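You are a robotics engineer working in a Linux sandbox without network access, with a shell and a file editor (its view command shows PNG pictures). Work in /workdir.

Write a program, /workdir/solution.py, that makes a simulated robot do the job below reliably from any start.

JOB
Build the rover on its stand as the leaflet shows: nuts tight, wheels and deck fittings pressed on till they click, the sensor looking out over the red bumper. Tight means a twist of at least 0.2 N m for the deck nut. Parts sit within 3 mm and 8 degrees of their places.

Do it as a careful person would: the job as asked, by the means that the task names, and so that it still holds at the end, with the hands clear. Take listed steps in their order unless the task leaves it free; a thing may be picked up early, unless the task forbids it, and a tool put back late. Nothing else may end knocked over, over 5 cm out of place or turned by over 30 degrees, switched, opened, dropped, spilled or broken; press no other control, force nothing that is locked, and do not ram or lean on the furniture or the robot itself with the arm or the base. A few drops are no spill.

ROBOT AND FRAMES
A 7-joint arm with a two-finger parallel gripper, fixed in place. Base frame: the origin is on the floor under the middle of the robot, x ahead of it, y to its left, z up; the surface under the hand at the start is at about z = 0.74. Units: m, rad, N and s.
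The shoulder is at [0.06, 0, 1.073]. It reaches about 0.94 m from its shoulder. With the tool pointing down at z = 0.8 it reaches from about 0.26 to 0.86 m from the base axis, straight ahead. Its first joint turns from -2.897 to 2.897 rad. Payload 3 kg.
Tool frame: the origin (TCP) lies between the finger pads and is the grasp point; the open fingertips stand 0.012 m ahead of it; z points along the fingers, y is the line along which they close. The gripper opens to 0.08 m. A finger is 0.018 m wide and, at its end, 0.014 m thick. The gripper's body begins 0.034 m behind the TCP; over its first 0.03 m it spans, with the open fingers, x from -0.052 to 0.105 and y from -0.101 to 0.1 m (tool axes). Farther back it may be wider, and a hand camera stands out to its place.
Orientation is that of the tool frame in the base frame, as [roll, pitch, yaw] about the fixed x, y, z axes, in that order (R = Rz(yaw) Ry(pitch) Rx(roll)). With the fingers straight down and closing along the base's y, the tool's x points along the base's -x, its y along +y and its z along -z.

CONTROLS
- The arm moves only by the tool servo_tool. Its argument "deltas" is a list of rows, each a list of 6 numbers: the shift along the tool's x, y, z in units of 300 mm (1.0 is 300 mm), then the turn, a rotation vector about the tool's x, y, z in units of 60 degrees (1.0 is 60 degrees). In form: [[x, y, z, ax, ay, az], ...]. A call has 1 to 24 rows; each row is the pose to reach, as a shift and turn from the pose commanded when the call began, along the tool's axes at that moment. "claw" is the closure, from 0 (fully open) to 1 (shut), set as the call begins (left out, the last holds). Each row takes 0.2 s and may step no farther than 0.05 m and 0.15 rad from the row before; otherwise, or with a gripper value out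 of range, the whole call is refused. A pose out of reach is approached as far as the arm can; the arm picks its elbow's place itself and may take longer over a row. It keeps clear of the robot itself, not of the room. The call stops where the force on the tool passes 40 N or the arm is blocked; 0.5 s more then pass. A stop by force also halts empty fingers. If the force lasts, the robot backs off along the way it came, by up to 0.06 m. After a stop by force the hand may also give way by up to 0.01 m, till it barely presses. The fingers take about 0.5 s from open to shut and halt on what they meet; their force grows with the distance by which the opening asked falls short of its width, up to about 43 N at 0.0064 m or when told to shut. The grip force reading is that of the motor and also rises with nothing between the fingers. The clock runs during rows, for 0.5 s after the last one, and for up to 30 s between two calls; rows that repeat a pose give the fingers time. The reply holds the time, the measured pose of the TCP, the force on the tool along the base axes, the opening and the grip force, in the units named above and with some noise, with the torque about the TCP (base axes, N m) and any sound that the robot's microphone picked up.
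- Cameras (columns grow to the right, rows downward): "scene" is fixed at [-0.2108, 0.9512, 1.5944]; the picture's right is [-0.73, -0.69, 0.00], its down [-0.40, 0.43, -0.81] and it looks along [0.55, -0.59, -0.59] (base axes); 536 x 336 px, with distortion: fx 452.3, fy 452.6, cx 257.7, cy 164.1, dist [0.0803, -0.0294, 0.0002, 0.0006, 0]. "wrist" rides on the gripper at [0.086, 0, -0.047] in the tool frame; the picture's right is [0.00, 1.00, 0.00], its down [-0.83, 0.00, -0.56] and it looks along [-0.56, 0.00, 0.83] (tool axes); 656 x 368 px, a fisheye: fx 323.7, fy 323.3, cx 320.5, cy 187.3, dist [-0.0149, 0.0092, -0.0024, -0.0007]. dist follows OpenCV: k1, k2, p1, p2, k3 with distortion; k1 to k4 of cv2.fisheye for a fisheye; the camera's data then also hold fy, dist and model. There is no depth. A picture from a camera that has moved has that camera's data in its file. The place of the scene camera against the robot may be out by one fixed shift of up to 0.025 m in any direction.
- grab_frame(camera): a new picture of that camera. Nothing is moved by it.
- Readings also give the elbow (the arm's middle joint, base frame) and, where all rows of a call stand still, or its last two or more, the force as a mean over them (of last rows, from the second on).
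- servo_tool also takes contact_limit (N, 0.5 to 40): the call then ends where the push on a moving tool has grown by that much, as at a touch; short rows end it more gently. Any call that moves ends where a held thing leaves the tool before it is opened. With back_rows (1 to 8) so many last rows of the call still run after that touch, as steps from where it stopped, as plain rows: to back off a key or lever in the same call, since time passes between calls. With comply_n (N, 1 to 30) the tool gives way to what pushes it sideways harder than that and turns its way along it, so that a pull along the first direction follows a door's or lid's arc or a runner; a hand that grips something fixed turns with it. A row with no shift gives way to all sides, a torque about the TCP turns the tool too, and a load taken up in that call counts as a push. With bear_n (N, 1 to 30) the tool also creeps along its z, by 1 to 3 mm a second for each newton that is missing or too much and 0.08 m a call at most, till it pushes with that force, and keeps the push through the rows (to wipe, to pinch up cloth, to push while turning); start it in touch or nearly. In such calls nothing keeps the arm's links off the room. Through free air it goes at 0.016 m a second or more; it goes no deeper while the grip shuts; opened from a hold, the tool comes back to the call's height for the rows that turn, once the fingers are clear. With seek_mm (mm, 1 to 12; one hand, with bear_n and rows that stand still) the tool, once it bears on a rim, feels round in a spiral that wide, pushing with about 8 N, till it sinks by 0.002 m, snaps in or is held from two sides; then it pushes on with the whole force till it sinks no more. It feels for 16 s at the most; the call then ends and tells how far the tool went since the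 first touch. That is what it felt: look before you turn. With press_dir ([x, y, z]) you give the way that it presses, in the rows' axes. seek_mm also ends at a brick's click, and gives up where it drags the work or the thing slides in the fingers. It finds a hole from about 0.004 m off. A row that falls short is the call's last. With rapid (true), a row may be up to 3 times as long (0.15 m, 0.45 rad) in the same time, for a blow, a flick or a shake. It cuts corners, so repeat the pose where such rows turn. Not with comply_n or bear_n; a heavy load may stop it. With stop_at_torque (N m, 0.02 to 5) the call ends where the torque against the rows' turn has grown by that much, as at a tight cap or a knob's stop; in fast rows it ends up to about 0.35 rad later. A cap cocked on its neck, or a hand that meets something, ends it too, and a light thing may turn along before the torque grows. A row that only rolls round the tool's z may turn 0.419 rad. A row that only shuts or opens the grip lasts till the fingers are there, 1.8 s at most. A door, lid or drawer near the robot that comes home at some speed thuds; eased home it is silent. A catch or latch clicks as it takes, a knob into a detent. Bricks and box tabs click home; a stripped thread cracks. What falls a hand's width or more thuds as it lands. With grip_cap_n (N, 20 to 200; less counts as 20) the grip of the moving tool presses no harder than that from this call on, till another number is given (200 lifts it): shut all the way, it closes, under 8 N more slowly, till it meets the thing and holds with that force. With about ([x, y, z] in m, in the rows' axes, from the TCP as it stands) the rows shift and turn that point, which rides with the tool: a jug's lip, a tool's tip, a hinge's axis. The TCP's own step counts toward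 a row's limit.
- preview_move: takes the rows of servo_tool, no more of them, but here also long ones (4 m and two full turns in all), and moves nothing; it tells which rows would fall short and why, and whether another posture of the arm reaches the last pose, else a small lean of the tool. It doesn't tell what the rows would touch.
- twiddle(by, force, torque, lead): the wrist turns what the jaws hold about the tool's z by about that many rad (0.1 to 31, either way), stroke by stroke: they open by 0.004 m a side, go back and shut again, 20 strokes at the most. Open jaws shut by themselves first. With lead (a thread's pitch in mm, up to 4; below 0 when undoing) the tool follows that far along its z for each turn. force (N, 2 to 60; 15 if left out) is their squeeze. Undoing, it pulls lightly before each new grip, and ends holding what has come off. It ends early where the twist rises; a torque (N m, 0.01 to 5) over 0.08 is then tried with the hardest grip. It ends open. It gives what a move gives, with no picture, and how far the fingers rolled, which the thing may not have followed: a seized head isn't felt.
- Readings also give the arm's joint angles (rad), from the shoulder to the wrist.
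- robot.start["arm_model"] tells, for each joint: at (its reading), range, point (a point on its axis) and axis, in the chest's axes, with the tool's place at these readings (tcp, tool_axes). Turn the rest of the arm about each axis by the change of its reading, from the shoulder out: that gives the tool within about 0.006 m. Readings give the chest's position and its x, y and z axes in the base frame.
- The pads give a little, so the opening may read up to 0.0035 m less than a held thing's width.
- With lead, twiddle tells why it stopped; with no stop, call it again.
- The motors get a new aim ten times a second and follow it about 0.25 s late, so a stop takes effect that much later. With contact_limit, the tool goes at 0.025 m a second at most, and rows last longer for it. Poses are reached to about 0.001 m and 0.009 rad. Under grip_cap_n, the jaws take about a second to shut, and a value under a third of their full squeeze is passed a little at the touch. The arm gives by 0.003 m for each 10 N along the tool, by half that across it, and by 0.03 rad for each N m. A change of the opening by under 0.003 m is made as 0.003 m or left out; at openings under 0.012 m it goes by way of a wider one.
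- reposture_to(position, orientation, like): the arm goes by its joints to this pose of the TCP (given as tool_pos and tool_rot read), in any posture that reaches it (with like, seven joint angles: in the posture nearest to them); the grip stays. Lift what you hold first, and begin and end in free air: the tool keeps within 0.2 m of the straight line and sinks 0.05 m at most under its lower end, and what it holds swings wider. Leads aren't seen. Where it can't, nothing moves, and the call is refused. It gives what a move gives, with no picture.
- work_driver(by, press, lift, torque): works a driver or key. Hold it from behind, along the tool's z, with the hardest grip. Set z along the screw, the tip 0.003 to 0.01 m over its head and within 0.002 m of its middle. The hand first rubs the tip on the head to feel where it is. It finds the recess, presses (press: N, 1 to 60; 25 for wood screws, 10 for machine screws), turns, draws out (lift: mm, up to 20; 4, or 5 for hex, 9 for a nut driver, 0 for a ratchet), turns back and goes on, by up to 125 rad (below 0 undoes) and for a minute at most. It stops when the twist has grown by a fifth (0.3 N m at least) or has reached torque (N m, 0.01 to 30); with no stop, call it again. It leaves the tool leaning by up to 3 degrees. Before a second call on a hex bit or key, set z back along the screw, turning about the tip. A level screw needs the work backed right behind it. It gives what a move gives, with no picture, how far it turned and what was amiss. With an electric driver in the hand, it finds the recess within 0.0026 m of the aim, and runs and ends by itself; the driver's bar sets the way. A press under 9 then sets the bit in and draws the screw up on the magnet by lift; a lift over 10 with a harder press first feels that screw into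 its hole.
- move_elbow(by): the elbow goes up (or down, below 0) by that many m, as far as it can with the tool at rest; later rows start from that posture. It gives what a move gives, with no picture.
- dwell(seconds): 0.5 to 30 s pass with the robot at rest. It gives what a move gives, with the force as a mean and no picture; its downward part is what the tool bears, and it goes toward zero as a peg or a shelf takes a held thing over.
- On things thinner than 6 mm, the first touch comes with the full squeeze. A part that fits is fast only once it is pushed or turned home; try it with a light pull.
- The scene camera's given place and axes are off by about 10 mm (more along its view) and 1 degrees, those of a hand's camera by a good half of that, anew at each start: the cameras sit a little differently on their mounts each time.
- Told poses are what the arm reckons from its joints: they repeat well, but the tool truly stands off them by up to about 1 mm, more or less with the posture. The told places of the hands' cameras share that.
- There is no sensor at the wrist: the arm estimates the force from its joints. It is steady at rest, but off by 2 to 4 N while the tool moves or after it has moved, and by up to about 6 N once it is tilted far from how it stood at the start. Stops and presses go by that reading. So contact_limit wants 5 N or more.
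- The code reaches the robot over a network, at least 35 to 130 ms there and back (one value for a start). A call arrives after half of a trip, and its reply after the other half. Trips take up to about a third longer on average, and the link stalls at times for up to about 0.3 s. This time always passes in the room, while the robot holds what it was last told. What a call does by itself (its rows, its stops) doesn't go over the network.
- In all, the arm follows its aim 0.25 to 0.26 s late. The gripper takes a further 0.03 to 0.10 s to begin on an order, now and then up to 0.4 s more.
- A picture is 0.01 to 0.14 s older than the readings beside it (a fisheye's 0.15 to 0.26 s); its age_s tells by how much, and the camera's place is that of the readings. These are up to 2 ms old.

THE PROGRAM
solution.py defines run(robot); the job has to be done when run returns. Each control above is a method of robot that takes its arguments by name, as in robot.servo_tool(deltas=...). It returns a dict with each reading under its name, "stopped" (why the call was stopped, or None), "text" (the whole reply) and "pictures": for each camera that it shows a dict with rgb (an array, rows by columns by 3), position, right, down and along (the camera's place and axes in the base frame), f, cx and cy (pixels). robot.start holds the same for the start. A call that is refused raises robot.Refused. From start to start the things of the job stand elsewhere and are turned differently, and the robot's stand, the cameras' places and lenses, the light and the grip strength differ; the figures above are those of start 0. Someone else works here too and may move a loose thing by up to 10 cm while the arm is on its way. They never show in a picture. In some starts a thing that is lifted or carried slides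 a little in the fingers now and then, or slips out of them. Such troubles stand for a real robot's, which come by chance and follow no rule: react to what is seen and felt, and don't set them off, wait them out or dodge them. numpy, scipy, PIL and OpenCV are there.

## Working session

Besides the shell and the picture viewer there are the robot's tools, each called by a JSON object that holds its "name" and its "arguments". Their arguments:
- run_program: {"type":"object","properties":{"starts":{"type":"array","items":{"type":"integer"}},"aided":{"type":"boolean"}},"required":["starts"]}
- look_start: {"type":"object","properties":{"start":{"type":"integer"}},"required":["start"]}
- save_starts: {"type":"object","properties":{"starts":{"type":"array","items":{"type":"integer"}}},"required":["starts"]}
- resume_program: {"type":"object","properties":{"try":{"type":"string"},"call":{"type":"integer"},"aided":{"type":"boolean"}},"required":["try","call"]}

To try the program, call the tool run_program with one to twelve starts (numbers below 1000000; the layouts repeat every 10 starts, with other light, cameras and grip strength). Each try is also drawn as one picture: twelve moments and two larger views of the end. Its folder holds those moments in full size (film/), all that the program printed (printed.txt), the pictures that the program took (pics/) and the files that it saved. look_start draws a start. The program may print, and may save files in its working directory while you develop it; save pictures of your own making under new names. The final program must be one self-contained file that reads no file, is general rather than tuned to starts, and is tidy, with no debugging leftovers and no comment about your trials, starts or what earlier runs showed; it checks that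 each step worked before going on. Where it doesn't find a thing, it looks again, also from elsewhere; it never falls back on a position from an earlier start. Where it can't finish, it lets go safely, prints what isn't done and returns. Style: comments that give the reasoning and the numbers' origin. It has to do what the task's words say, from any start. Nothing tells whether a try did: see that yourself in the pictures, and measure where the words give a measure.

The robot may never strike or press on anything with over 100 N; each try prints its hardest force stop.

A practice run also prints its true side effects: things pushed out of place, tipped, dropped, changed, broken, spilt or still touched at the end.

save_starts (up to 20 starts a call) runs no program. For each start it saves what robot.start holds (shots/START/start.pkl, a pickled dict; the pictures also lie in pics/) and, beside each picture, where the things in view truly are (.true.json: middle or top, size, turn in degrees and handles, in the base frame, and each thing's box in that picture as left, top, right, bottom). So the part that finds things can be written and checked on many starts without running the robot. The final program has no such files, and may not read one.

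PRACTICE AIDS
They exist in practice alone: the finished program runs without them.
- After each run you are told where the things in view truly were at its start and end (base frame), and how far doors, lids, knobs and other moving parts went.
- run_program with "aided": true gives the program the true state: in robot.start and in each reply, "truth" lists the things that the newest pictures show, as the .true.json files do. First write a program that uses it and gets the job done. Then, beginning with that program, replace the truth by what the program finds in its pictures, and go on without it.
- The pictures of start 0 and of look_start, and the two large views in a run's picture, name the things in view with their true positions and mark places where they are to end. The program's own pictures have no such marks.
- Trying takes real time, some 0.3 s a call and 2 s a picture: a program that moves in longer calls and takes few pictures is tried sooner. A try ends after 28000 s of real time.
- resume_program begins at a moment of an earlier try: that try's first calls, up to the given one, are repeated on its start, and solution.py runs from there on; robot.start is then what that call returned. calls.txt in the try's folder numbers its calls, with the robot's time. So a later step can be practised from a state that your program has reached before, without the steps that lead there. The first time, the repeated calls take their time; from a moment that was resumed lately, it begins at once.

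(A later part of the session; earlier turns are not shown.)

```bash
cd /workdir; cat src/f_arm.py
```

```text
# ---------------------------------------------------------------------------
# The arm
# ---------------------------------------------------------------------------
class Trouble(Exception):
    """A step did not go as planned; the caller makes things safe and tries again."""


class Kinematics:
    """The arm's own model, to tell beforehand what it can reach and along which way."""

    def __init__(self, start):
        model = start["arm_model"]
        chest = pose(start["chest position"], np.array(start["chest axes"]).T)
        self.at = np.array(model["at"])
        self.low, self.high = np.array(model["range"]).T
        self.points = apply(chest, model["point"])
        self.axes = unit(np.array(model["axis"]) @ chest[:3, :3].T)
        tool = np.array(model["tool_axes"])
        self.home = chest @ frame(tool[2], tool[0], model["tcp"])
        self.shoulder = self.points[0]
        self.cross = np.cross(np.eye(3), self.axes[:, None])

    def forward(self, q):
        """Tool poses, joint points and joint axes for a batch of postures."""
        n = len(q)
        R, p = np.tile(np.eye(3), (n, 1, 1)), np.zeros((n, 3))
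        points, axes = np.zeros((n, 7, 3)), np.zeros((n, 7, 3))
        a = (q - self.at)[..., None, None]
        turns = np.eye(3) + np.sin(a) * self.cross + (1 - np.cos(a)) * (self.cross @ self.cross)
        for j in range(7):
            points[:, j], axes[:, j] = R @ self.points[j] + p, R @ self.axes[j]
            R = R @ turns[:, j]
            p = points[:, j] - R @ self.points[j]
        T = np.tile(np.eye(4), (n, 1, 1))
        T[:, :3, :3], T[:, :3, 3] = R, p
        return T @ self.home, points, axes

    def seed(self, T):
        """The plain elbow-up posture that faces each pose."""
        q = np.tile([0.0, 0.6, 0.0, 1.9, 0.0, 0.6, 0.0], (len(T), 1))
        wrist = T[:, :3, 3] - 0.2 * T[:, :3, 2] - self.shoulder
        q[:, 0] = np.arctan2(wrist[:, 1], wrist[:, 0])
        now = self.forward(q)[0]
        spin = Rotation.from_matrix(now[:, :3, :3].transpose(0, 2, 1) @ T[:, :3, :3]).as_quat()
        middle = (self.low[6] + self.high[6]) / 2
        q[:, 6] = middle + wrap(2 * np.arctan2(spin[:, 2], spin[:, 3]) - middle)
        return q

    def solve(self, T, q=None, margin=0.08):
        """Damped least squares for a batch of poses: postures, and which are reached."""
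        T = np.asarray(T)
        q = self.seed(T) if q is None else np.array(np.broadcast_to(q, (len(T), 7)))
        margin = np.broadcast_to(margin, len(T))[:, None]
        low, high = self.low + margin, self.high - margin
        low[:, 3:4] = 0.47 + 3.5 * margin  # the elbow is stretched at 0.47 rad; at 0.75 there are 7 mm to spare
        q = np.clip(q, low, high)
        miss, live = np.full(len(T), np.inf), np.arange(len(T))
        for k in range(30):
            now, points, axes = self.forward(q[live])
            spin = np.cross(now[:, :3, :3], T[live, :3, :3], axis=1).sum(2) / 2
            error = np.hstack([T[live, :3, 3] - now[:, :3, 3], 0.3 * spin])
            size = np.linalg.norm(error, axis=1) + ((now[:, :3, :3] * T[live, :3, :3]).sum((1, 2)) < 1)
            go = (size > 0.0005) & ((k < 8) | (size < 0.97 * miss[live]))
            miss[live], live = size, live[go]
            if not len(live):
                break
            J = np.concatenate([np.cross(axes, now[:, None, :3, 3] - points), 0.3 * axes], 2)[go]
            free = np.ones((len(live), 7, 1))
            for _ in range(2):  # a joint that is at its end and pushed outward sits the step out
                W = J * free
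                step = (W @ np.linalg.solve(W.transpose(0, 2, 1) @ W + 0.0004 * np.eye(6), error[go, :, None]))[..., 0]
                free[((q[live] <= low[live]) & (step < 0)) | ((q[live] >= high[live]) & (step > 0))] = 0
            step /= np.maximum(1, np.abs(step).max(1, keepdims=True) / 0.4)
            q[live] = np.clip(q[live] + step, low[live], high[live])
        return q, miss < 0.001


FAR = 0.02  # clearances beyond this are not told apart
HAND_BOXES = np.array([np.r_[s.T[:3, 3], s.half] for s in PALM.solids + FINGER.solids])


class Room:
    """Everything that the hand has to keep off."""

    def __init__(self, bodies, leaflet):
        self.leaflet = leaflet
        self.floor = 0 if leaflet else 0.27  # till the leaflet is found, the hand stays above its height
        self.clouds = [apply(b.T, b.shape.points) for b in bodies + [leaflet] if b]
        self.balls = np.reshape([np.r_[b.middle, b.shape.radius] for b in bodies + [leaflet] if b], (-1, 4))
        self.tops = [(ball[:2], ball[3], cloud[:, 2].max()) for ball, cloud, _ in zip(self.balls, self.clouds, bodies)]

    def points(self, middle, radius, lowest, stride=1):
        close = np.linalg.norm(self.balls[:, :3] - middle, axis=1) < self.balls[:, 3] + radius + FAR
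        points = np.vstack([self.clouds[i][::stride] for i in np.flatnonzero(close)] + [np.zeros((0, 3))])
        return points[points[:, 2] > lowest - FAR]

    @staticmethod
    def boxes(opening):
        middle, half = HAND_BOXES[:, :3].copy(), HAND_BOXES[:, 3:]
        middle[len(PALM.solids):, 1] += opening / 2
        return middle, half

    @staticmethod
    def height(tool, opening=0.04):
        """How far the hand's lowest corner is above the table."""
        middle, half = Room.boxes(opening)
        x, y, z = tool[2, :3]
        return (middle @ [x, -abs(y), z] - half @ np.abs([x, y, z])).min() + tool[2, 3] - TABLE_Z

    def clearance(self, tool, opening):
        """The least distance from the hand to any thing.  The hand is alike on both sides of its y = 0."""
        middle, half = self.boxes(opening)
        for stride in (15, 1):  # a few of the points mostly show a collision already
            points = self.points(apply(tool, [0.02, 0, -0.08]), 0.17, TABLE_Z + self.height(tool), stride)
            p = tool[:3, :3].T @ (points - tool[:3, 3]).T
            p[1] = np.abs(p[1])
            p = p[:, (p[2] < 0.012 + FAR) & (p[1] < 0.102 + FAR) & (np.abs(p[0] - 0.027) < 0.079 + FAR)]
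            squares = sum(np.maximum(np.abs(p[i] - middle[:, i, None]) - half[:, i, None], 0) ** 2 for i in range(3))
            if not squares.all():
                break
        return np.sqrt(squares.min(initial=FAR ** 2))

    def load_clearance(self, body):
        points = self.points(body.middle, body.shape.radius, apply(body.T, body.shape.points)[:, 2].min())
        points = points[np.linalg.norm(points - body.middle, axis=1) < body.shape.radius + FAR]
        return min(body.distance(points).min(), FAR) if len(points) else FAR

    def links_clear(self, joints):
        """For a batch of postures: whether wrist and forearm, 65 mm thick about their axes, pass."""
        links = np.stack([joints[:, 5], 0.6 * joints[:, 5] + 0.4 * joints[:, 3]], 1)
        clear = links[..., 2] > TABLE_Z + 0.08
        for middle, radius, top in self.tops:
            clear &= (links[..., 2] > top + 0.07) | (np.linalg.norm(links[..., :2] - middle, axis=2) > radius + 0.07)
        if self.leaflet:
            clear &= self.leaflet.distance(links) > 0.08
        return clear.all(1)


# The wrist camera in the tool frame, as far as choosing viewpoints needs it.
CAMERA = frame([-0.56, 0, 0.83], EY, (0.086, 0, -0.047))
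OPEN = 0.08
CARRY = 0.028  # how far above the table a part is carried
LEVERS = np.array([0.8, 0.8, 0.5, 0.5, 0.25, 0.25, 0.15])  # how far each joint swings the hand, in m per rad


class Arm:
    def __init__(self, robot):
        self.robot, self.reading = robot, robot.start
        self.kinematics = Kinematics(robot.start)
        self.mount = np.eye(4)
        self.load = None  # the part in the fingers ...
        self.hold = None  # ... and the tool's pose in that part's frame
        self.heard = ""

    @property
    def T(self):
        return pose(self.reading["tool_pos"], Rotation.from_euler("xyz", self.reading["tool_rot"]).as_matrix())

    @property
    def opening(self):
        return self.reading["grip_width"]

    @property
    def force(self):
        return np.array(self.reading["force"])

    def call(self, control, **arguments):
        try:
            self.reading = getattr(self.robot, control)(**arguments)
        except self.robot.Refused as refusal:
            raise Trouble(f"{control} was refused: {refusal}")
        self.heard += "".join(line for line in self.reading["text"].splitlines() if line.startswith("heard"))
        if self.load:
            self.load.T = self.T @ inv(self.hold)
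        return self.reading

    def rows(self, poses, **options):
        """Pass through these poses.  Returns whether the arm went all the way.

        A call's rows count from the pose last commanded, for which the measured one stands in."""
        origin = self.T
        for i in range(0, len(poses), 20):
            steps = [inv(origin) @ T for T in poses[i:i + 20]]
            deltas = [[float(v) for v in np.r_[D[:3, 3] / 0.3, rotvec(D) / (60 * DEG)]] for D in steps]
            reply = self.call("servo_tool", deltas=deltas, **options)
            if reply["stopped"] or "out of reach" in reply["text"]:
                return False
            origin = origin @ steps[-1]
        return True

    def line(self, T, step=0.02, **options):
        distance, angle = gap(self.T, T)
        n = int(max(distance / step, angle / 0.1)) + 1
        return self.rows([blend(self.T, T, k / n) for k in range(1, n + 1)], **options)

    def grip(self, opening):
        self.rows([self.T], claw=closure(opening))

    def picture(self):
        time.sleep(0.7)  # the arm settles, and the picture is up to 0.26 s old
        data = self.robot.grab_frame(camera="wrist")["pictures"]["wrist"]
        return Picture(data, self.mount, fingers(self.T, self.opening))

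    def strain(self, poses, room, swivel=0.8):
        """A cost for each pose that grows toward the joints' ends.

        It is inf where the arm can't get with its links clear of things and its elbow within `swivel` of upright."""
        if not len(poses):
            return np.zeros(0)
        model = self.kinematics
        q, good = model.solve(poses)
        good &= (np.abs(q[:, 2]) < swivel) & room.links_clear(model.forward(q)[1])
        excess = np.maximum([q[:, 3] - 2.75, 1.1 - q[:, 3], np.abs(q[:, 2]) - 0.3, -0.15 - q[:, 5]], 0)
        roll = q[:, 6] - (model.low[6] + model.high[6]) / 2
        return np.where(good, [8, 4, 3, 4] @ excess + roll ** 2 / 12, np.inf)

    def margin(self, T, room, width):
        """How far the hand at T, and what it holds, keep off things and off the table."""
        clear = min(room.clearance(T, width), room.height(T) - room.floor)
        return min(clear, room.load_clearance(Body(self.load.shape, T @ inv(self.hold)))) if self.load else clear

    def passes(self, T, room, width):
        """Whether the hand may go across at T, even if a loose thing has been moved.

        The empty hand passes over the tallest of them (a wheel, 61 mm).  A load goes just
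        over the flat ones (24 mm), so that it has not far to fall if it slips out."""
        lowest = room.height(T)
        if self.load:
            lowest = min(lowest, apply(T @ inv(self.hold), self.load.shape.points)[:, 2].min() - TABLE_Z)
        return lowest > (CARRY if self.load else 0.07) and self.margin(T, room, width) > 0.65 * FAR

    def across(self, ends, room, width, least):
        """Postures from above one end to above the other, with the TCP no lower than `least` nor higher than need be."""
        model = self.kinematics
        n = int(np.abs(ends[1] - ends[0]) @ LEVERS / 0.015) + 2
        seeds, index = np.linspace(*ends, n), np.arange(n)
        poses = model.forward(seeds)[0]
        a, b = poses[[0, -1], :3, 3]
        heights = np.maximum(np.linspace(a[2], b[2], n), least)
        if self.load and not least:  # the hand turns about its load, which stays over the table
            reach, angle = np.linspace(np.hypot(*a[:2]), np.hypot(*b[:2]), n), np.linspace(heading(a), heading(b), n)
            poses[:, 0, 3], poses[:, 1, 3] = reach * np.cos(angle), reach * np.sin(angle)
            heights[1:-1] = min(a[2], b[2])
        base = np.where(index < n / 2, a[2], b[2])
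        postures, blocked = seeds.copy(), np.ones(n, bool)
        for attempt in range(16):
            poses[:, 2, 3], before = (heights - 0.012 * np.abs(index - index[:, None])).max(1), poses[:, 2, 3].copy()
            new = np.flatnonzero(blocked | (poses[:, 2, 3] != before))
            # Away from the ends the arm draws back from its joints' limits, so it may not follow exactly.
            spare = 0.05 + 0.02 * np.minimum(index, index[::-1]) + 1.5 * np.maximum(poses[:, 2, 3] - base, 0)
            postures[new] = model.solve(poses[new], seeds[new], np.minimum(spare[new], 0.2))[0]
            reached, joints, _ = model.forward(postures[new])
            blocked[new] = [not (clear and self.passes(T, room, width)) for T, clear in zip(reached, room.links_clear(joints))]
            if not blocked.any():
                return postures
            heights = poses[:, 2, 3] + blocked * (0.008 + 0.003 * attempt)
        return None

    def way(self, goal, room, width, least):
        """Poses that lead up, across and down to the goal; None if there is no room."""
        model = self.kinematics
        ends = model.solve([self.T], self.reading["joint angles"], 0.02)[0][0], model.solve([goal])[0][0]
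        stops = self.across(ends, room, width, least)
        if stops is None:
            return None
        legs = []
        for T, q, top in zip((self.T, goal), ends, model.forward(stops[[0, -1]])[0]):
            rise = np.linspace(0, max(top[2, 3] - T[2, 3], 0), 5)[1:-1]
            legs.append([q, *model.solve([moved(T, h * EZ) for h in rise], q, np.minimum(0.05 + 1.5 * rise, 0.2))[0]])
        stops = [*legs[0], *stops, *legs[1][::-1]]
        q = np.vstack([np.linspace(u, v, int(np.abs(v - u) @ LEVERS / 0.012) + 2)[1:] for u, v in zip(stops, stops[1:])])
        poses = model.forward(q)[0]
        # Going up and down, the way may be nearly as narrow as it is at its ends.
        narrow = min(0.6 * self.margin(T, room, width) - MM for T in (self.T, goal))
        narrow = min(narrow, 3 * MM)
        return [self.T, *poses, goal] if all(self.margin(T, room, width) > narrow for T in poses) else None

    def travel(self, goal, room, opening=None):
        """Go to the goal, within a few mm, at 0.2 m/s or with a load at half that."""
        options = {} if opening is None else {"claw": closure(opening)}
        for least in (0, 0.92, 0.98, 1.08):  # the arm places its elbow itself, so it may fall short where the model would not
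            way = self.way(goal, room, max(self.opening, opening or 0), least)
            if way:
                self.rows(thin(way, 0.022 if self.load else 0.04, 0.135), **options)
                if self.reading["stopped"]:
                    raise Trouble("the part slipped out" if "left the tool" in self.reading["text"] else
                                  "the arm was stopped on its way")
                distance, angle = gap(self.T, goal)
                if distance < 0.008 and angle < 0.05:
                    return
            note("travel: no way" if not way else "travel: fell short", least)  #D
        raise Trouble("the arm finds no way to get there")


def closure(opening):
    return float(np.clip(1 - opening / OPEN, 0, 1))


def thin(poses, step, angle):
    """As few of the poses after the first as keep the steps between them this short, and cut no corner."""
    kept = [poses[0]]
    for last, T in zip(poses, poses[1:]):
        chord, before = T[:3, 3] - kept[-1][:3, 3], last[:3, 3] - kept[-1][:3, 3]
        if np.linalg.norm(chord) > step or gap(T, kept[-1])[1] > angle or \
                np.linalg.norm(np.cross(before, unit(chord))) > 4 * MM:
            kept.append(last)
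    return kept[1:] + [poses[-1]]


def lean(T):
    """The tool's angle from straight down."""
    return np.arccos(np.clip(-T[2, 2], -1, 1))
```

```bash
cd /workdir; cat src/g_plan.py
```

```text
# ---------------------------------------------------------------------------
# Planning how to take a part and where to put it
# ---------------------------------------------------------------------------
GAP = 2 * MM      # the least that the hand keeps from any thing
LOW = 1.6 * MM    # ... and from the table, whose height is better known
HOVER = 0.065     # from this far behind a grasp the camera sees the part in the middle of its picture
RELEASE = 5 * MM  # the fingers let go by opening this much wider than the part
TILTS = range(-60, 61, 5)
SHALLOW = (0, 0), (6 * MM, 0), (0, 5 * MM), (0, 9 * MM)  # in a tight place the fingers stop short, backward or upward


class Seat:
    """Where a part belongs: its pose on the chassis, the way it goes on, and how far that is from the first touch."""

    def __init__(self, name, T, entry, way=-EZ):
        self.kind, self.T, self.entry, self.way = KINDS[name], T, entry * MM, way
        self.clicks = name in ("wheel", "control unit", "beacon", "sensor")
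        self.loose = 7 * MM if name == "nut" else 0  # a nut slides on only as far as its thread
        self.part = None
        self.tries = 0


def seats():
    """The leaflet's steps 2 to 10, in its order."""
    def at(x, y, z, R=np.eye(4)):
        return shift(x * MM, y * MM, z * MM) @ R

    # Each motor's shaft points outward, its yellow end toward the nearer end of the chassis.
    motors = [at(39 * sx, 40 * sy, 11, frame(-sx * sy * EZ, -sx * EX)) for sx, sy in CORNERS]
    return [
        [Seat("power pack", at(0, 0, 9.5), 6)],
        [Seat("motor", T, 6) for T in motors],
        [Seat("spacer", at(52 * s, 0, 11), 40) for s in (1, -1)],
        [Seat("deck", at(0, 0, 22), 18)],
        [Seat("nut", at(52 * s, 0, 33), 14) for s in (1, -1)],
        [Seat("wheel", at(58.5 * sx, 65.4 * sy, 11, frame(sy * EY, EX)), 10, -sy * EY) for sx, sy in CORNERS],
        [Seat("control unit", at(0, 0, 37), 16)],
        [Seat("beacon", at(95, 38 * s, 26), 8) for s in (1, -1)],
        [Seat("sensor", at(95, 0, 26), 9)]]


class Grasp:
    def __init__(self, hold, width, cost, rest):
        self.hold, self.width, self.cost = hold, width, cost  # hold: the tool's pose in the part's frame
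        self.rest = rest  # how the part is to lie when it is set down
        self.least = width  # the width once the part has squared up to the pads
        self.opening = self.exit = None


def grasps(kind, T, tilts, rest=None, skews=(0,)):
    """Ways to hold a part that lies at T, tilted about the closing axis by each of these degrees.

    With a rest, they also serve to set it down that way up; without, to fit it.  A skewed
    grasp closes so many degrees off the part's own axes; that will do to pull it out of a corner."""
    found, rests = [], None if rest is None else rest @ kind.alike
    for (rank, (point, axis, least)), skew in itertools.product(enumerate(kind.grips), skews):
        axes = ring(24) if not kind.fold and not axis[2] else np.array([axis, -axis])
        for y in axes @ (rot_z(skew * DEG) @ T)[:3, :3].T:
            if abs(y[2]) > (0.05 if skew else 0.55):
                continue
            upright, width = frame(-EZ + y * y[2], np.cross(EZ, y), apply(T, point)), least
            if skew:
                p = apply(inv(upright) @ T, kind.shape.points)
                across = p[np.abs(p[:, 0]) < 0.012, 1]
                upright, width = upright @ shift(y=(across.min() + across.max()) / 2), np.ptp(across)
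            for tilt, (back, up) in itertools.product(tilts, [(0, 0)] if rest is None else SHALLOW):
                tool = moved(upright @ rot_y(tilt * DEG) @ shift(z=-back), up * EZ)
                rise = max(LOW - Room.height(tool, width + 0.016), kind.rise if rest is None else 0)
                hold, more, steep, down = inv(T) @ moved(tool, rise * EZ), 0, abs(tilt) * DEG, None
                if rest is not None:
                    down = rests[(rests[:, 2, :3] @ hold[:3, 2]).argmin()]
                    more = max(LOW - Room.height(down @ hold, width + 0.01), 0)
                    hold, steep = moved(hold, more * down[2, :3]), max(steep, lean(down @ hold))
                # The pads reach 12 mm past the TCP, so it may stand off the grip's point by nearly that.
                off = rise + back + up
                if max(off, more) < 11.5 * MM and off + more < 18 * MM and steep < 61 * DEG and width < OPEN - 7 * MM:
                    cost = rank + (off + more) / (8 * MM) + 3 * steep + 6 * abs(y[2]) + (3 + abs(skew) / 20 if skew else 0)
                    found.append(Grasp(hold, width, cost, down))
                    found[-1].least = min(least, width)
    return found


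class Planner:
    """Plans for one part, among the bodies that are there besides it.

    A bold plan may swing the elbow far out and come at the part from close by."""

    def __init__(self, arm, part, bodies, leaflet, chassis, targets, spots, bold):
        self.arm, self.kind, self.failed, self.chassis, self.spots = arm, part.kind, part.failed, chassis, spots
        self.place = part.middle
        self.hover, self.swivel = (0.4 * HOVER, 1.5) if bold else (HOVER, 0.8)
        self.goals = [(seat, chassis @ seat.T @ S) for seat in targets for S in part.kind.alike]
        self.seatings = {}
        self.room = Room(bodies, leaflet)

    def strain(self, tools):
        """The arm's strain at each of these poses or at the hover behind it."""
        tools = np.reshape(tools, (-1, 4, 4))
        strain = self.arm.strain(tools, self.room, self.swivel)
        good = strain < np.inf
        strain[good] = np.maximum(strain[good], self.arm.strain(tools[good] @ shift(z=-self.hover), self.room, self.swivel))
        return strain

    def entry(self, tool, opening):
        """The clearance of the hand as it comes down its own axis to the pose."""
        clear = FAR
        for back in (0, 0.012, 0.03, HOVER):
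            clear = min(clear, self.room.clearance(tool @ shift(z=-back), opening))
            if clear < 0.5 * GAP:
                break
        return clear

    def exit(self, T, grasp):
        """The steps by which to lift the held part out; None if it is hemmed in."""
        tool = T @ grasp.hold
        back = -tool[:3, 2]
        snug = min(self.room.load_clearance(Body(self.kind.shape, T)), 1.5 * MM) - 0.5 * MM

        def free(step, hand=GAP, load=snug):
            return self.room.clearance(moved(tool, step), grasp.width) > hand and \
                self.room.load_clearance(Body(self.kind.shape, moved(T, step))) > load

        # From under the rover a part first has to come out sideways.
        ways = [(0 * EZ, EZ), (0 * EZ, back)] + [(d * out, EZ) for d in (0.015, 0.04, 0.07)
                                                 for out in (*self.outward(T), unit(back * [1, 1, 0]))]
        for aside, way in ways:
            path = [3 * MM * EZ + aside * k for k in (0.5, 1)]
            path += [path[-1] + d * way for d in (0.008, 0.018, 0.03, 0.045, HOVER)]
            if all(map(free, path)) and self.arm.strain([moved(tool, path[-1])], self.room, self.swivel)[0] < np.inf:
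                roomy = way is EZ and all(free(step, 3 * GAP, 3 * GAP) for step in path[-3:])
                return path[:-2] if roomy else path  # in the open, the way across takes over from 33 mm up
        return None

    def outward(self, T):
        """The directions that lead a part at T away from the chassis."""
        x, y = (np.sign(apply(inv(self.chassis), T[:3, 3])[i]) * self.chassis[:3, i] for i in (0, 1))
        return x, y, unit(x + y)

    def can_take(self, T, grasp):
        """Whether the hand gets in and out.  Settles how wide it opens and which way it leaves."""
        tool = T @ grasp.hold
        if Room([Body(self.kind.shape, T)], None).clearance(tool, grasp.width + 4 * MM) < 1.2 * MM:
            return False
        for spare, least in ((16, 2 * GAP), (11, 1.5 * GAP), (7, GAP)):
            grasp.opening = min(grasp.width + spare * MM, OPEN)
            if self.entry(tool, grasp.opening) >= least:
                grasp.exit = self.exit(T, grasp)
                return grasp.exit is not None
        return False

    def takes(self, T, options):
        """Those of the grasps that can be made, the plain and roomy ones first.

        The dearer a check, the later it comes: each stage can only add to the cost of a grasp."""
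        queue = sorted((g.cost + 4 * sum(gap(T @ g.hold, tool)[1] < 0.3 for tool in self.failed), i, 0)
                       for i, g in enumerate(options))
        while queue:
            if queue[0][2] == 0:
                batch = [heapq.heappop(queue) for _ in range(min(len(queue), 100))]
                fresh = [(cost, i) for cost, i, stage in batch if stage == 0]
                strains = self.strain([T @ options[i].hold for _, i in fresh])
                for item in [b for b in batch if b[2]] + [(c + s, i, 1) for (c, i), s in zip(fresh, strains) if s < np.inf]:
                    heapq.heappush(queue, item)
                continue
            cost, i, stage = heapq.heappop(queue)
            grasp = options[i]
            if stage == 1:
                room = self.room.clearance(T @ grasp.hold, grasp.width + 7 * MM)
                if room >= GAP:
                    heapq.heappush(queue, (cost + 3 * max(1 - room / 0.01, 0), i, 2))
            elif self.can_take(T, grasp):
                grasp.cost = cost
                yield grasp

    def shifts(self, T, rest):
        """The grasps with which the part can be taken and set down in this rest."""
        yield from self.takes(T, grasps(self.kind, T, TILTS, rest))
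        if (rest @ self.kind.alike)[:, 2, :3].dot(T[2, :3]).max() > 0.98 and (self.kind.fold or abs(T[2, 2]) < 0.5):
            yield from self.takes(T, grasps(self.kind, T, TILTS, rest, (-40, -20, 20, 40)))

    def effort(self, T):
        """The cost of the easiest way to get the part out at all."""
        rest = max(self.kind.rests, key=lambda R: (R @ self.kind.alike)[:, 2, :3].dot(T[2, :3]).max())
        return next((g.cost for g in self.shifts(T, rest)), np.inf)

    def seating(self, grasp):
        """The best seat for a part held so, and the tool's pose there; None if the hand can't get to any.

        Parts are fitted with the tool pointing down, except that a wheel may be held at a slant."""
        hold = grasp.hold if self.kind.fold else rot_z(-heading(grasp.hold[:, 1])) @ grasp.hold
        key = tuple(np.round(np.r_[hold[:3, 3] / MM, hold[:3, 1:3].ravel() * 10]) + 0.0)
        if key not in self.seatings:
            limit = (50 if self.kind.name == "wheel" else 3) * DEG
            goals = [(seat, T @ hold) for seat, T in self.goals if lean(T @ hold) < limit]
            costs = self.strain([tool for _, tool in goals]) + \
                [4 * lean(tool) + 8 * np.linalg.norm(tool[:2, 3] - self.place[:2]) for _, tool in goals]
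            best = np.inf, None
            for cost, i in sorted(zip(costs, itertools.count())):
                seat, tool = goals[i]
                if cost < best[0]:
                    start = moved(tool, -self.chassis[:3, :3] @ seat.way * (seat.entry + 0.012))
                    clear = min(self.entry(tool, grasp.width + RELEASE), self.entry(start, grasp.width))
                    cost += 3 * max(1 - clear / 0.006, 0)
                    if clear > 0.5 * GAP and cost < best[0]:
                        best = cost, goals[i]
            self.seatings[key] = best[1]
        return self.seatings[key]

    def direct(self, T):
        """A grasp with which the part goes straight to a seat: (grasp, seat, the tool's pose there), or None."""
        wheel = self.kind.name == "wheel"
        if not self.turns_needed(T):
            options = grasps(self.kind, T, (0, 10, -10, 20, -20, 32, -32, 45, -45) if wheel else (0,))
            for grasp in itertools.islice(self.takes(T, options), 30):
                if self.seating(grasp):
                    return (grasp, *self.seating(grasp))
        return None

    def turns_needed(self, T):
        """How many quarter turns lie between a part at T and the nearest of its seats."""
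        nearest = max(T[2, :3] @ goal[2, :3] for _, goal in self.goals)
        if self.kind.name == "wheel":  # lying with its cap up, it is taken and fitted at a slant
            return int(T[2, 2] < -0.7)
        return int(round(np.arccos(np.clip(nearest, -1, 1)) / (np.pi / 2)))

    def puts(self, start, grasp):
        """Poses in which the part, taken so from the start, can be set down at a free spot; the short ways first."""
        poses = [shift(*spot) @ rot_z(yaw) @ grasp.rest for spot in self.spots for yaw in np.arange(0, 360, 30) * DEG]
        tools = [T @ grasp.hold for T in poses]
        costs = self.strain(tools) + np.arange(len(tools)) // 12 * 0.3
        for i in np.argsort(costs + [0.5 * gap(start, T)[1] for T in poses]):
            if costs[i] < 3 and self.entry(tools[i], grasp.width + 2 * RELEASE) > 3 * GAP and \
                    self.room.load_clearance(Body(self.kind.shape, poses[i])) > 0.015:
                yield poses[i]

    def staged(self, T, must_turn=False):
        """A grasp and a pose on the table that bring the part nearer to being fitted: (grasp, pose), or None.

        That is a quarter turn toward its seat or, failing that, a move to where such a turn or the fitting works."""
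        needed, tried = self.turns_needed(T), set()
        for rest in sorted(self.kind.rests, key=self.turns_needed):
            turns = self.turns_needed(rest)
            if turns > needed - must_turn:
                break
            for grasp in itertools.islice(self.shifts(T, rest), 6 if must_turn else 16):
                for put in itertools.islice(self.puts(T, grasp), 12 if must_turn else None):
                    key = tuple(np.round(put[:3, 2 * (not self.kind.fold):].ravel(), 2) + 0.0)
                    if key not in tried and (self.direct(put) or 0 < turns < needed or
                                             (turns and not must_turn and self.staged(put, True))):
                        return grasp, put
                    tried.add(key)
        return None


def free_spots(part, bodies, chassis, table):
    """Roomy places to set the part down: between things that lie on the table, in easy reach, off the rover."""
    grid = np.stack(np.meshgrid(np.arange(-0.3, 0.3, 0.015), np.arange(-0.6, 0.6, 0.015), 0), -1).reshape(-1, 3)
    grid = grid[(np.abs(grid[:, 0] - 0.01) > 0.16) | (np.abs(grid[:, 1]) > 0.15)]
    points = apply(chassis, grid)
    points[:, 2] = TABLE_Z + 0.01
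    reach = np.hypot(points[:, 0], points[:, 1])
    inside = np.array([cv2.pointPolygonTest(table, (float(x), float(y)), True) for x, y, _ in points])
    room = np.min([b.distance(points) for b in bodies], 0) - min(part.shape.radius, 0.06)
    merit = np.minimum(room, 0.07) - 0.3 * np.maximum(np.abs(reach - 0.53) - 0.13, 0) \
        + 0.3 * np.minimum(inside, 0.08) - 0.08 * np.linalg.norm(points - part.middle, axis=1)
    merit[(inside < 0.5 * part.shape.radius) | (room < 0.015) | (reach < 0.33)] = -np.inf
    spots = []
    while len(spots) < 8 and merit.max() > -np.inf:
        spots.append(points[merit.argmax(), :2])
        merit[np.linalg.norm(points[:, :2] - spots[-1], axis=1) < 0.05] = -np.inf
    return spots
```

```bash
cd /workdir; cat src/h_scene.py
```

```text
# ---------------------------------------------------------------------------
# What lies where
# ---------------------------------------------------------------------------
HIGH, CLOSE = 0.38, 0.21  # viewing distances: from above the leaflet, and for exact poses


class Scene:
    def __init__(self, arm):
        self.arm = arm
        self.chassis = self.leaflet = self.table = None
        self.fixed, self.parts = [], []

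    def bodies(self, *but):
        return [b for b in self.fixed + self.parts if b is not self.arm.load and b not in but]

    def room(self, *but):
        return Room(self.bodies(*but), self.leaflet)

    def loose(self, kind=None):
        return [p for p in self.parts if not p.fitted and kind in (None, p.kind)]

    def at(self, x, y):
        """The point on the table at this place in the chassis' axes."""
        return np.r_[apply(self.chassis.T, [x, y, 0])[:2], TABLE_Z]

    def look(self, target, distance, facing=None, tilt=15):
        """A picture of the target, as nearly from this distance, heading and tilt as the arm can; None if it can't."""
        facing = heading(target) if facing is None else facing
        room, views = self.room(), []
        for more, turned, steeper in itertools.product((0, 0.05, 0.1), (0, 25, -25, 50, -50, 90, -90), (0, 15, 30)):
            ahead = level(facing + turned * DEG)
            along = np.sin((tilt + steeper) * DEG) * ahead - np.cos((tilt + steeper) * DEG) * EZ
            camera = frame(along, np.cross(ahead, along), target - (distance + more) * along)
            views.append((500 * more + abs(turned) + 1.2 * steeper, camera @ inv(CAMERA)))
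        views = [T for _, T in sorted(views, key=lambda v: v[0]) if room.height(T) > room.floor + 0.012]
        views = [T for T, strain in zip(views, self.arm.strain(views, room)) if strain < 2.5]
        for T in itertools.islice((T for T in views if room.clearance(T, OPEN) > 0.9 * FAR), 4):
            try:
                self.arm.travel(T, room)
                return self.arm.picture()
            except Trouble as trouble:
                note("look:", trouble)  #D
                continue
        return None

    def find_chassis(self):
        """Look at the blue patches of the first pictures, then all over the table.  Returns the picture that shows it."""
        first = self.arm.reading["pictures"]
        pictures = Picture(first["scene"]), Picture(first["wrist"], hand=fingers(self.arm.T, self.arm.opening))
        patches = [b for p in pictures for b in blobs(p, p.labels, ROVER.key, ROVER.rests[0][2, 3])]
        spots = [spot for spot, area in sorted(patches, key=lambda b: -b[1])
                 if area > 0.002 and 0.3 < np.hypot(*spot[:2]) < 0.9]
        for spot in spots[:3] + [0.6 * level(a * DEG) for a in (0, 30, -30, 60, -60)]:
            picture = self.look(np.r_[spot[:2], TABLE_Z], HIGH)
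            found = search(ROVER, 1, [picture], [], lambda p: True) if picture else []
            note("chassis", spot, [p.score for p in found])  #D
            if found and found[0].score > 0.2:
                self.chassis = found[0]
                self.fixed = [self.chassis, Body(STAND, self.chassis.T)]
                return picture
        raise Trouble("the chassis is nowhere to be seen")

    def survey(self):
        """Find the chassis, the leaflet and the parts, and true up the camera's mount on the way."""
        pictures = [self.find_chassis()]
        back = heading(-self.chassis.T[:, 0])
        pictures += [self.look(self.at(-0.03, y), HIGH) for y in (-0.16, -0.36, 0.16, 0.36)]
        pictures = [p for p in pictures if p]
        self.leaflet = find_leaflet(pictures, self.chassis)
        if not self.leaflet:
            pictures += filter(None, [self.look(self.at(-0.2, y), HIGH + 0.05, back) for y in (0.15, -0.15)])
            self.leaflet = find_leaflet(pictures, self.chassis)
        if not self.leaflet:
            raise Trouble("the leaflet, which the arm has to keep off, is nowhere to be seen")
        middle = self.chassis.middle
        close = [p for p in (self.look(middle, CLOSE, back + a * DEG, tilt) for a, tilt in
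                             ((100, 20), (55, 35), (0, 15), (-55, 35), (-100, 20))) if p]
        for views in (close, close + pictures):
            self.arm.mount, share = calibrate(self.chassis, views, self.fixed[1:], self.arm.mount)
            self.fixed[1].T = self.chassis.T
            for picture in pictures:
                picture.T = picture.told @ self.arm.mount
        note("mount", self.arm.mount[:3, 3] / MM, rotvec(self.arm.mount) / MM, share, self.chassis.T[:3, 3])  #D
        if share < 0.4:
            raise Trouble("the chassis does not look as the leaflet shows it")
        self.gather(pictures + close)
        self.sweep()
        for wheel in self.loose(KINDS["wheel"]):
            self.fixed.append(Body(CRADLE, pose(np.r_[wheel.T[:2, 3], TABLE_Z]) @ rot_z(heading(wheel.T[:, 2]) + np.pi / 2)))
        outline = np.vstack([apply(b.T, b.shape.points)[:, :2] for b in self.bodies()])
        self.table = cv2.convexHull(outline.astype(np.float32))

    def sweep(self):
        """While parts are missing, look the whole work place over from one side and then from the other."""
        for turned in (45, -45):
            if self.missing():
                spots = [self.at(x, y) for y in (-0.4, -0.2, 0, 0.2, 0.4) for x in (0.13, -0.13)]
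                views = [self.look(spot, 0.27, heading(spot) + turned * DEG, 20) for spot in spots]
                views = [p for p in views if p]
                self.gather(views, fallen=True)
                for spot in spots[::3]:
                    self.gather_askew(views, spot)

    def missing(self):
        return {kind: n for kind in KINDS.values() if (n := kind.count - sum(p.kind is kind for p in self.parts)) > 0}

    def on_table(self, spot):
        x, y, _ = apply(inv(self.chassis.T), spot)
        return abs(x) < 0.4 and abs(y) < 0.7 and apply(inv(self.leaflet.T), spot)[2] > -0.01

    def gather(self, pictures, fallen=False):
        """Add the missing parts that these pictures show.  A doubtful one gets a close look first."""
        doubtful = []
        for kind, wanted in self.missing().items():
            found = search(kind, wanted, pictures, self.bodies() + [self.leaflet], self.on_table, fallen)
            note("gather", kind.name, [round(p.score, 2) for p in found])  #D
            self.parts += [p for p in found[:wanted] if p.score > SURE]
            doubtful += [p for p in found[:wanted + 2] if p.score <= SURE]
        for guess in sorted(doubtful, key=lambda p: -p.score):
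            if guess.kind in self.missing() and not any(overlap(guess, p) for p in near(guess, self.parts, 0)):
                picture = self.look(guess.middle, CLOSE - 0.03)
                found = search(guess.kind, 1, [picture], self.bodies() + [self.leaflet],
                               lambda spot: np.linalg.norm(spot - guess.middle) < 0.03, fallen) if picture else []
                note("close", guess.kind.name, guess.middle, guess.score, [round(p.score, 2) for p in found])  #D
                self.parts += [p for p in found[:1] if p.score > FAIR]

    def gather_askew(self, pictures, spot):
        """Add a missing part that lies on or against something near the spot, if close looks bear it out."""
        for kind in self.missing():
            known = self.bodies() + [self.leaflet]
            views = [p for p in pictures if np.linalg.norm(p.eye - spot) < 0.45 and p.inside(p.project(spot))]
            part = rummage(kind, views[:5], known, spot) if views else None
            note("askew", kind.name, part and (part.score, part.share, part.middle))  #D
            if part and part.score > 0.12:
                views = self.views(part.middle, CLOSE - 0.03, (0, 75, -75))
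                again = rummage(kind, views, known, part.middle) if len(views) > 1 else None
                judge(part, views, known, ASKEW, reaches=(9, 6, 4, 3, 2, 2))
                part = again if again and again.score > part.score else part
                note("askew close", part.score, part.share, mm(part.T), truly(part))  #D
                if len(views) > 1 and part.score > (0.15 if part.share > 0.7 else 0.8 * FAIR):
                    part.vouched = True
                    self.parts.append(part)

    def confirm(self, part, pictures):
        """Fit a loose part anew to close pictures.  Returns whether it is still there."""
        others = self.bodies(part)
        rivals = [Part(part.kind, part.T @ flip) for flip in part.kind.flips]
        # Some views hardly tell a part from its flipped self; then what was seen before stands.
        best = max(rivals, key=lambda p: judge(p, pictures, others, reaches=(9, 6, 4, 3, 2, 2)) + 0.07 * (p is rivals[0]))
        note("confirm", part.kind.name, [round(float(p.score), 2) for p in rivals], best.share, mm(inv(part.T) @ best.T), truly(best))  #D
        # In the hand's shadow the paints may fail, but not the edges.
        there = best.score > FAIR or best.share > (0.3 if part.vouched and len(pictures) == 1 else 0.65)
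        if there:  # how a round part is turned about its axis can't be seen, so that stays as it was
            part.T = best.T if part.kind.fold else frame(best.T[:3, 2], part.T[:3, 0], best.T[:3, 3])
        return there

    def views(self, spot, distance, turns=(0, 60, -60)):
        return [p for p in (self.look(spot, distance, heading(spot) + a * DEG, 25) for a in turns) if p]

    def review(self, spot):
        """Look a place over: strike off the loose parts that are gone from it, and find what is missing."""
        spot = np.r_[spot[:2], TABLE_Z + 0.02]
        pictures = self.views(spot, 0.25)
        self.refit_rover(pictures)
        for part in self.loose():
            if np.linalg.norm(part.middle - spot) < 0.16 and seeing(part, pictures, 3):
                part.vouched = self.confirm(part, seeing(part, pictures, 3))
                if not part.vouched:
                    self.parts.remove(part)
        self.gather(pictures, fallen=True)
        self.gather_askew(pictures, spot)
        if self.missing() and np.linalg.norm(spot - self.chassis.middle) < 0.3:
            pictures = self.views(self.chassis.middle, 0.25, (0, 90, -90))
            self.gather(pictures, fallen=True)
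            self.gather_askew(pictures, self.chassis.middle)
        self.sweep()

    def seated(self, part):
        """Whether the part is seen on its seat; if one picture leaves a doubt, from more sides."""
        def share(pictures):
            seen = Part(part.kind, part.T)
            result = fit(seen, pictures, near(part, self.bodies()), np.r_[[0.7 * MM] * 3, [1 * DEG] * 3], reaches=(3, 2, 2))
            note("seated", part.kind.name, *result, mm(inv(part.T) @ seen.T), truly(part))  #D
            return result[0]

        return share([self.arm.picture()]) > 0.3 or share(self.views(part.middle, CLOSE)) > 0.2

    def refit_rover(self, pictures):
        """The chassis has about a millimetre of play in its stand.  Follow it, with all that is on it."""
        fitted = [p for p in self.parts if p.fitted]
        decks = [p for p in fitted if p.kind.name == "deck"]
        body = decks[0] if decks else self.chassis
        seen = Body(body.shape, body.T)
        others = self.bodies(body) + ([self.arm.load] if self.arm.load else [])
        share, weight = fit(seen, pictures, others, np.array([1.5 * MM, 1.5 * MM, 0.01 * MM, 1e-5, 1e-5, 1.5 * DEG]))
        note("rover", share, weight, mm(inv(body.T) @ seen.T), truly(seen))  #D
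        if share > 0.5 and weight > 30:
            change = seen.T @ inv(body.T)
            for part in [self.chassis] + fitted:
                part.T = change @ part.T
```

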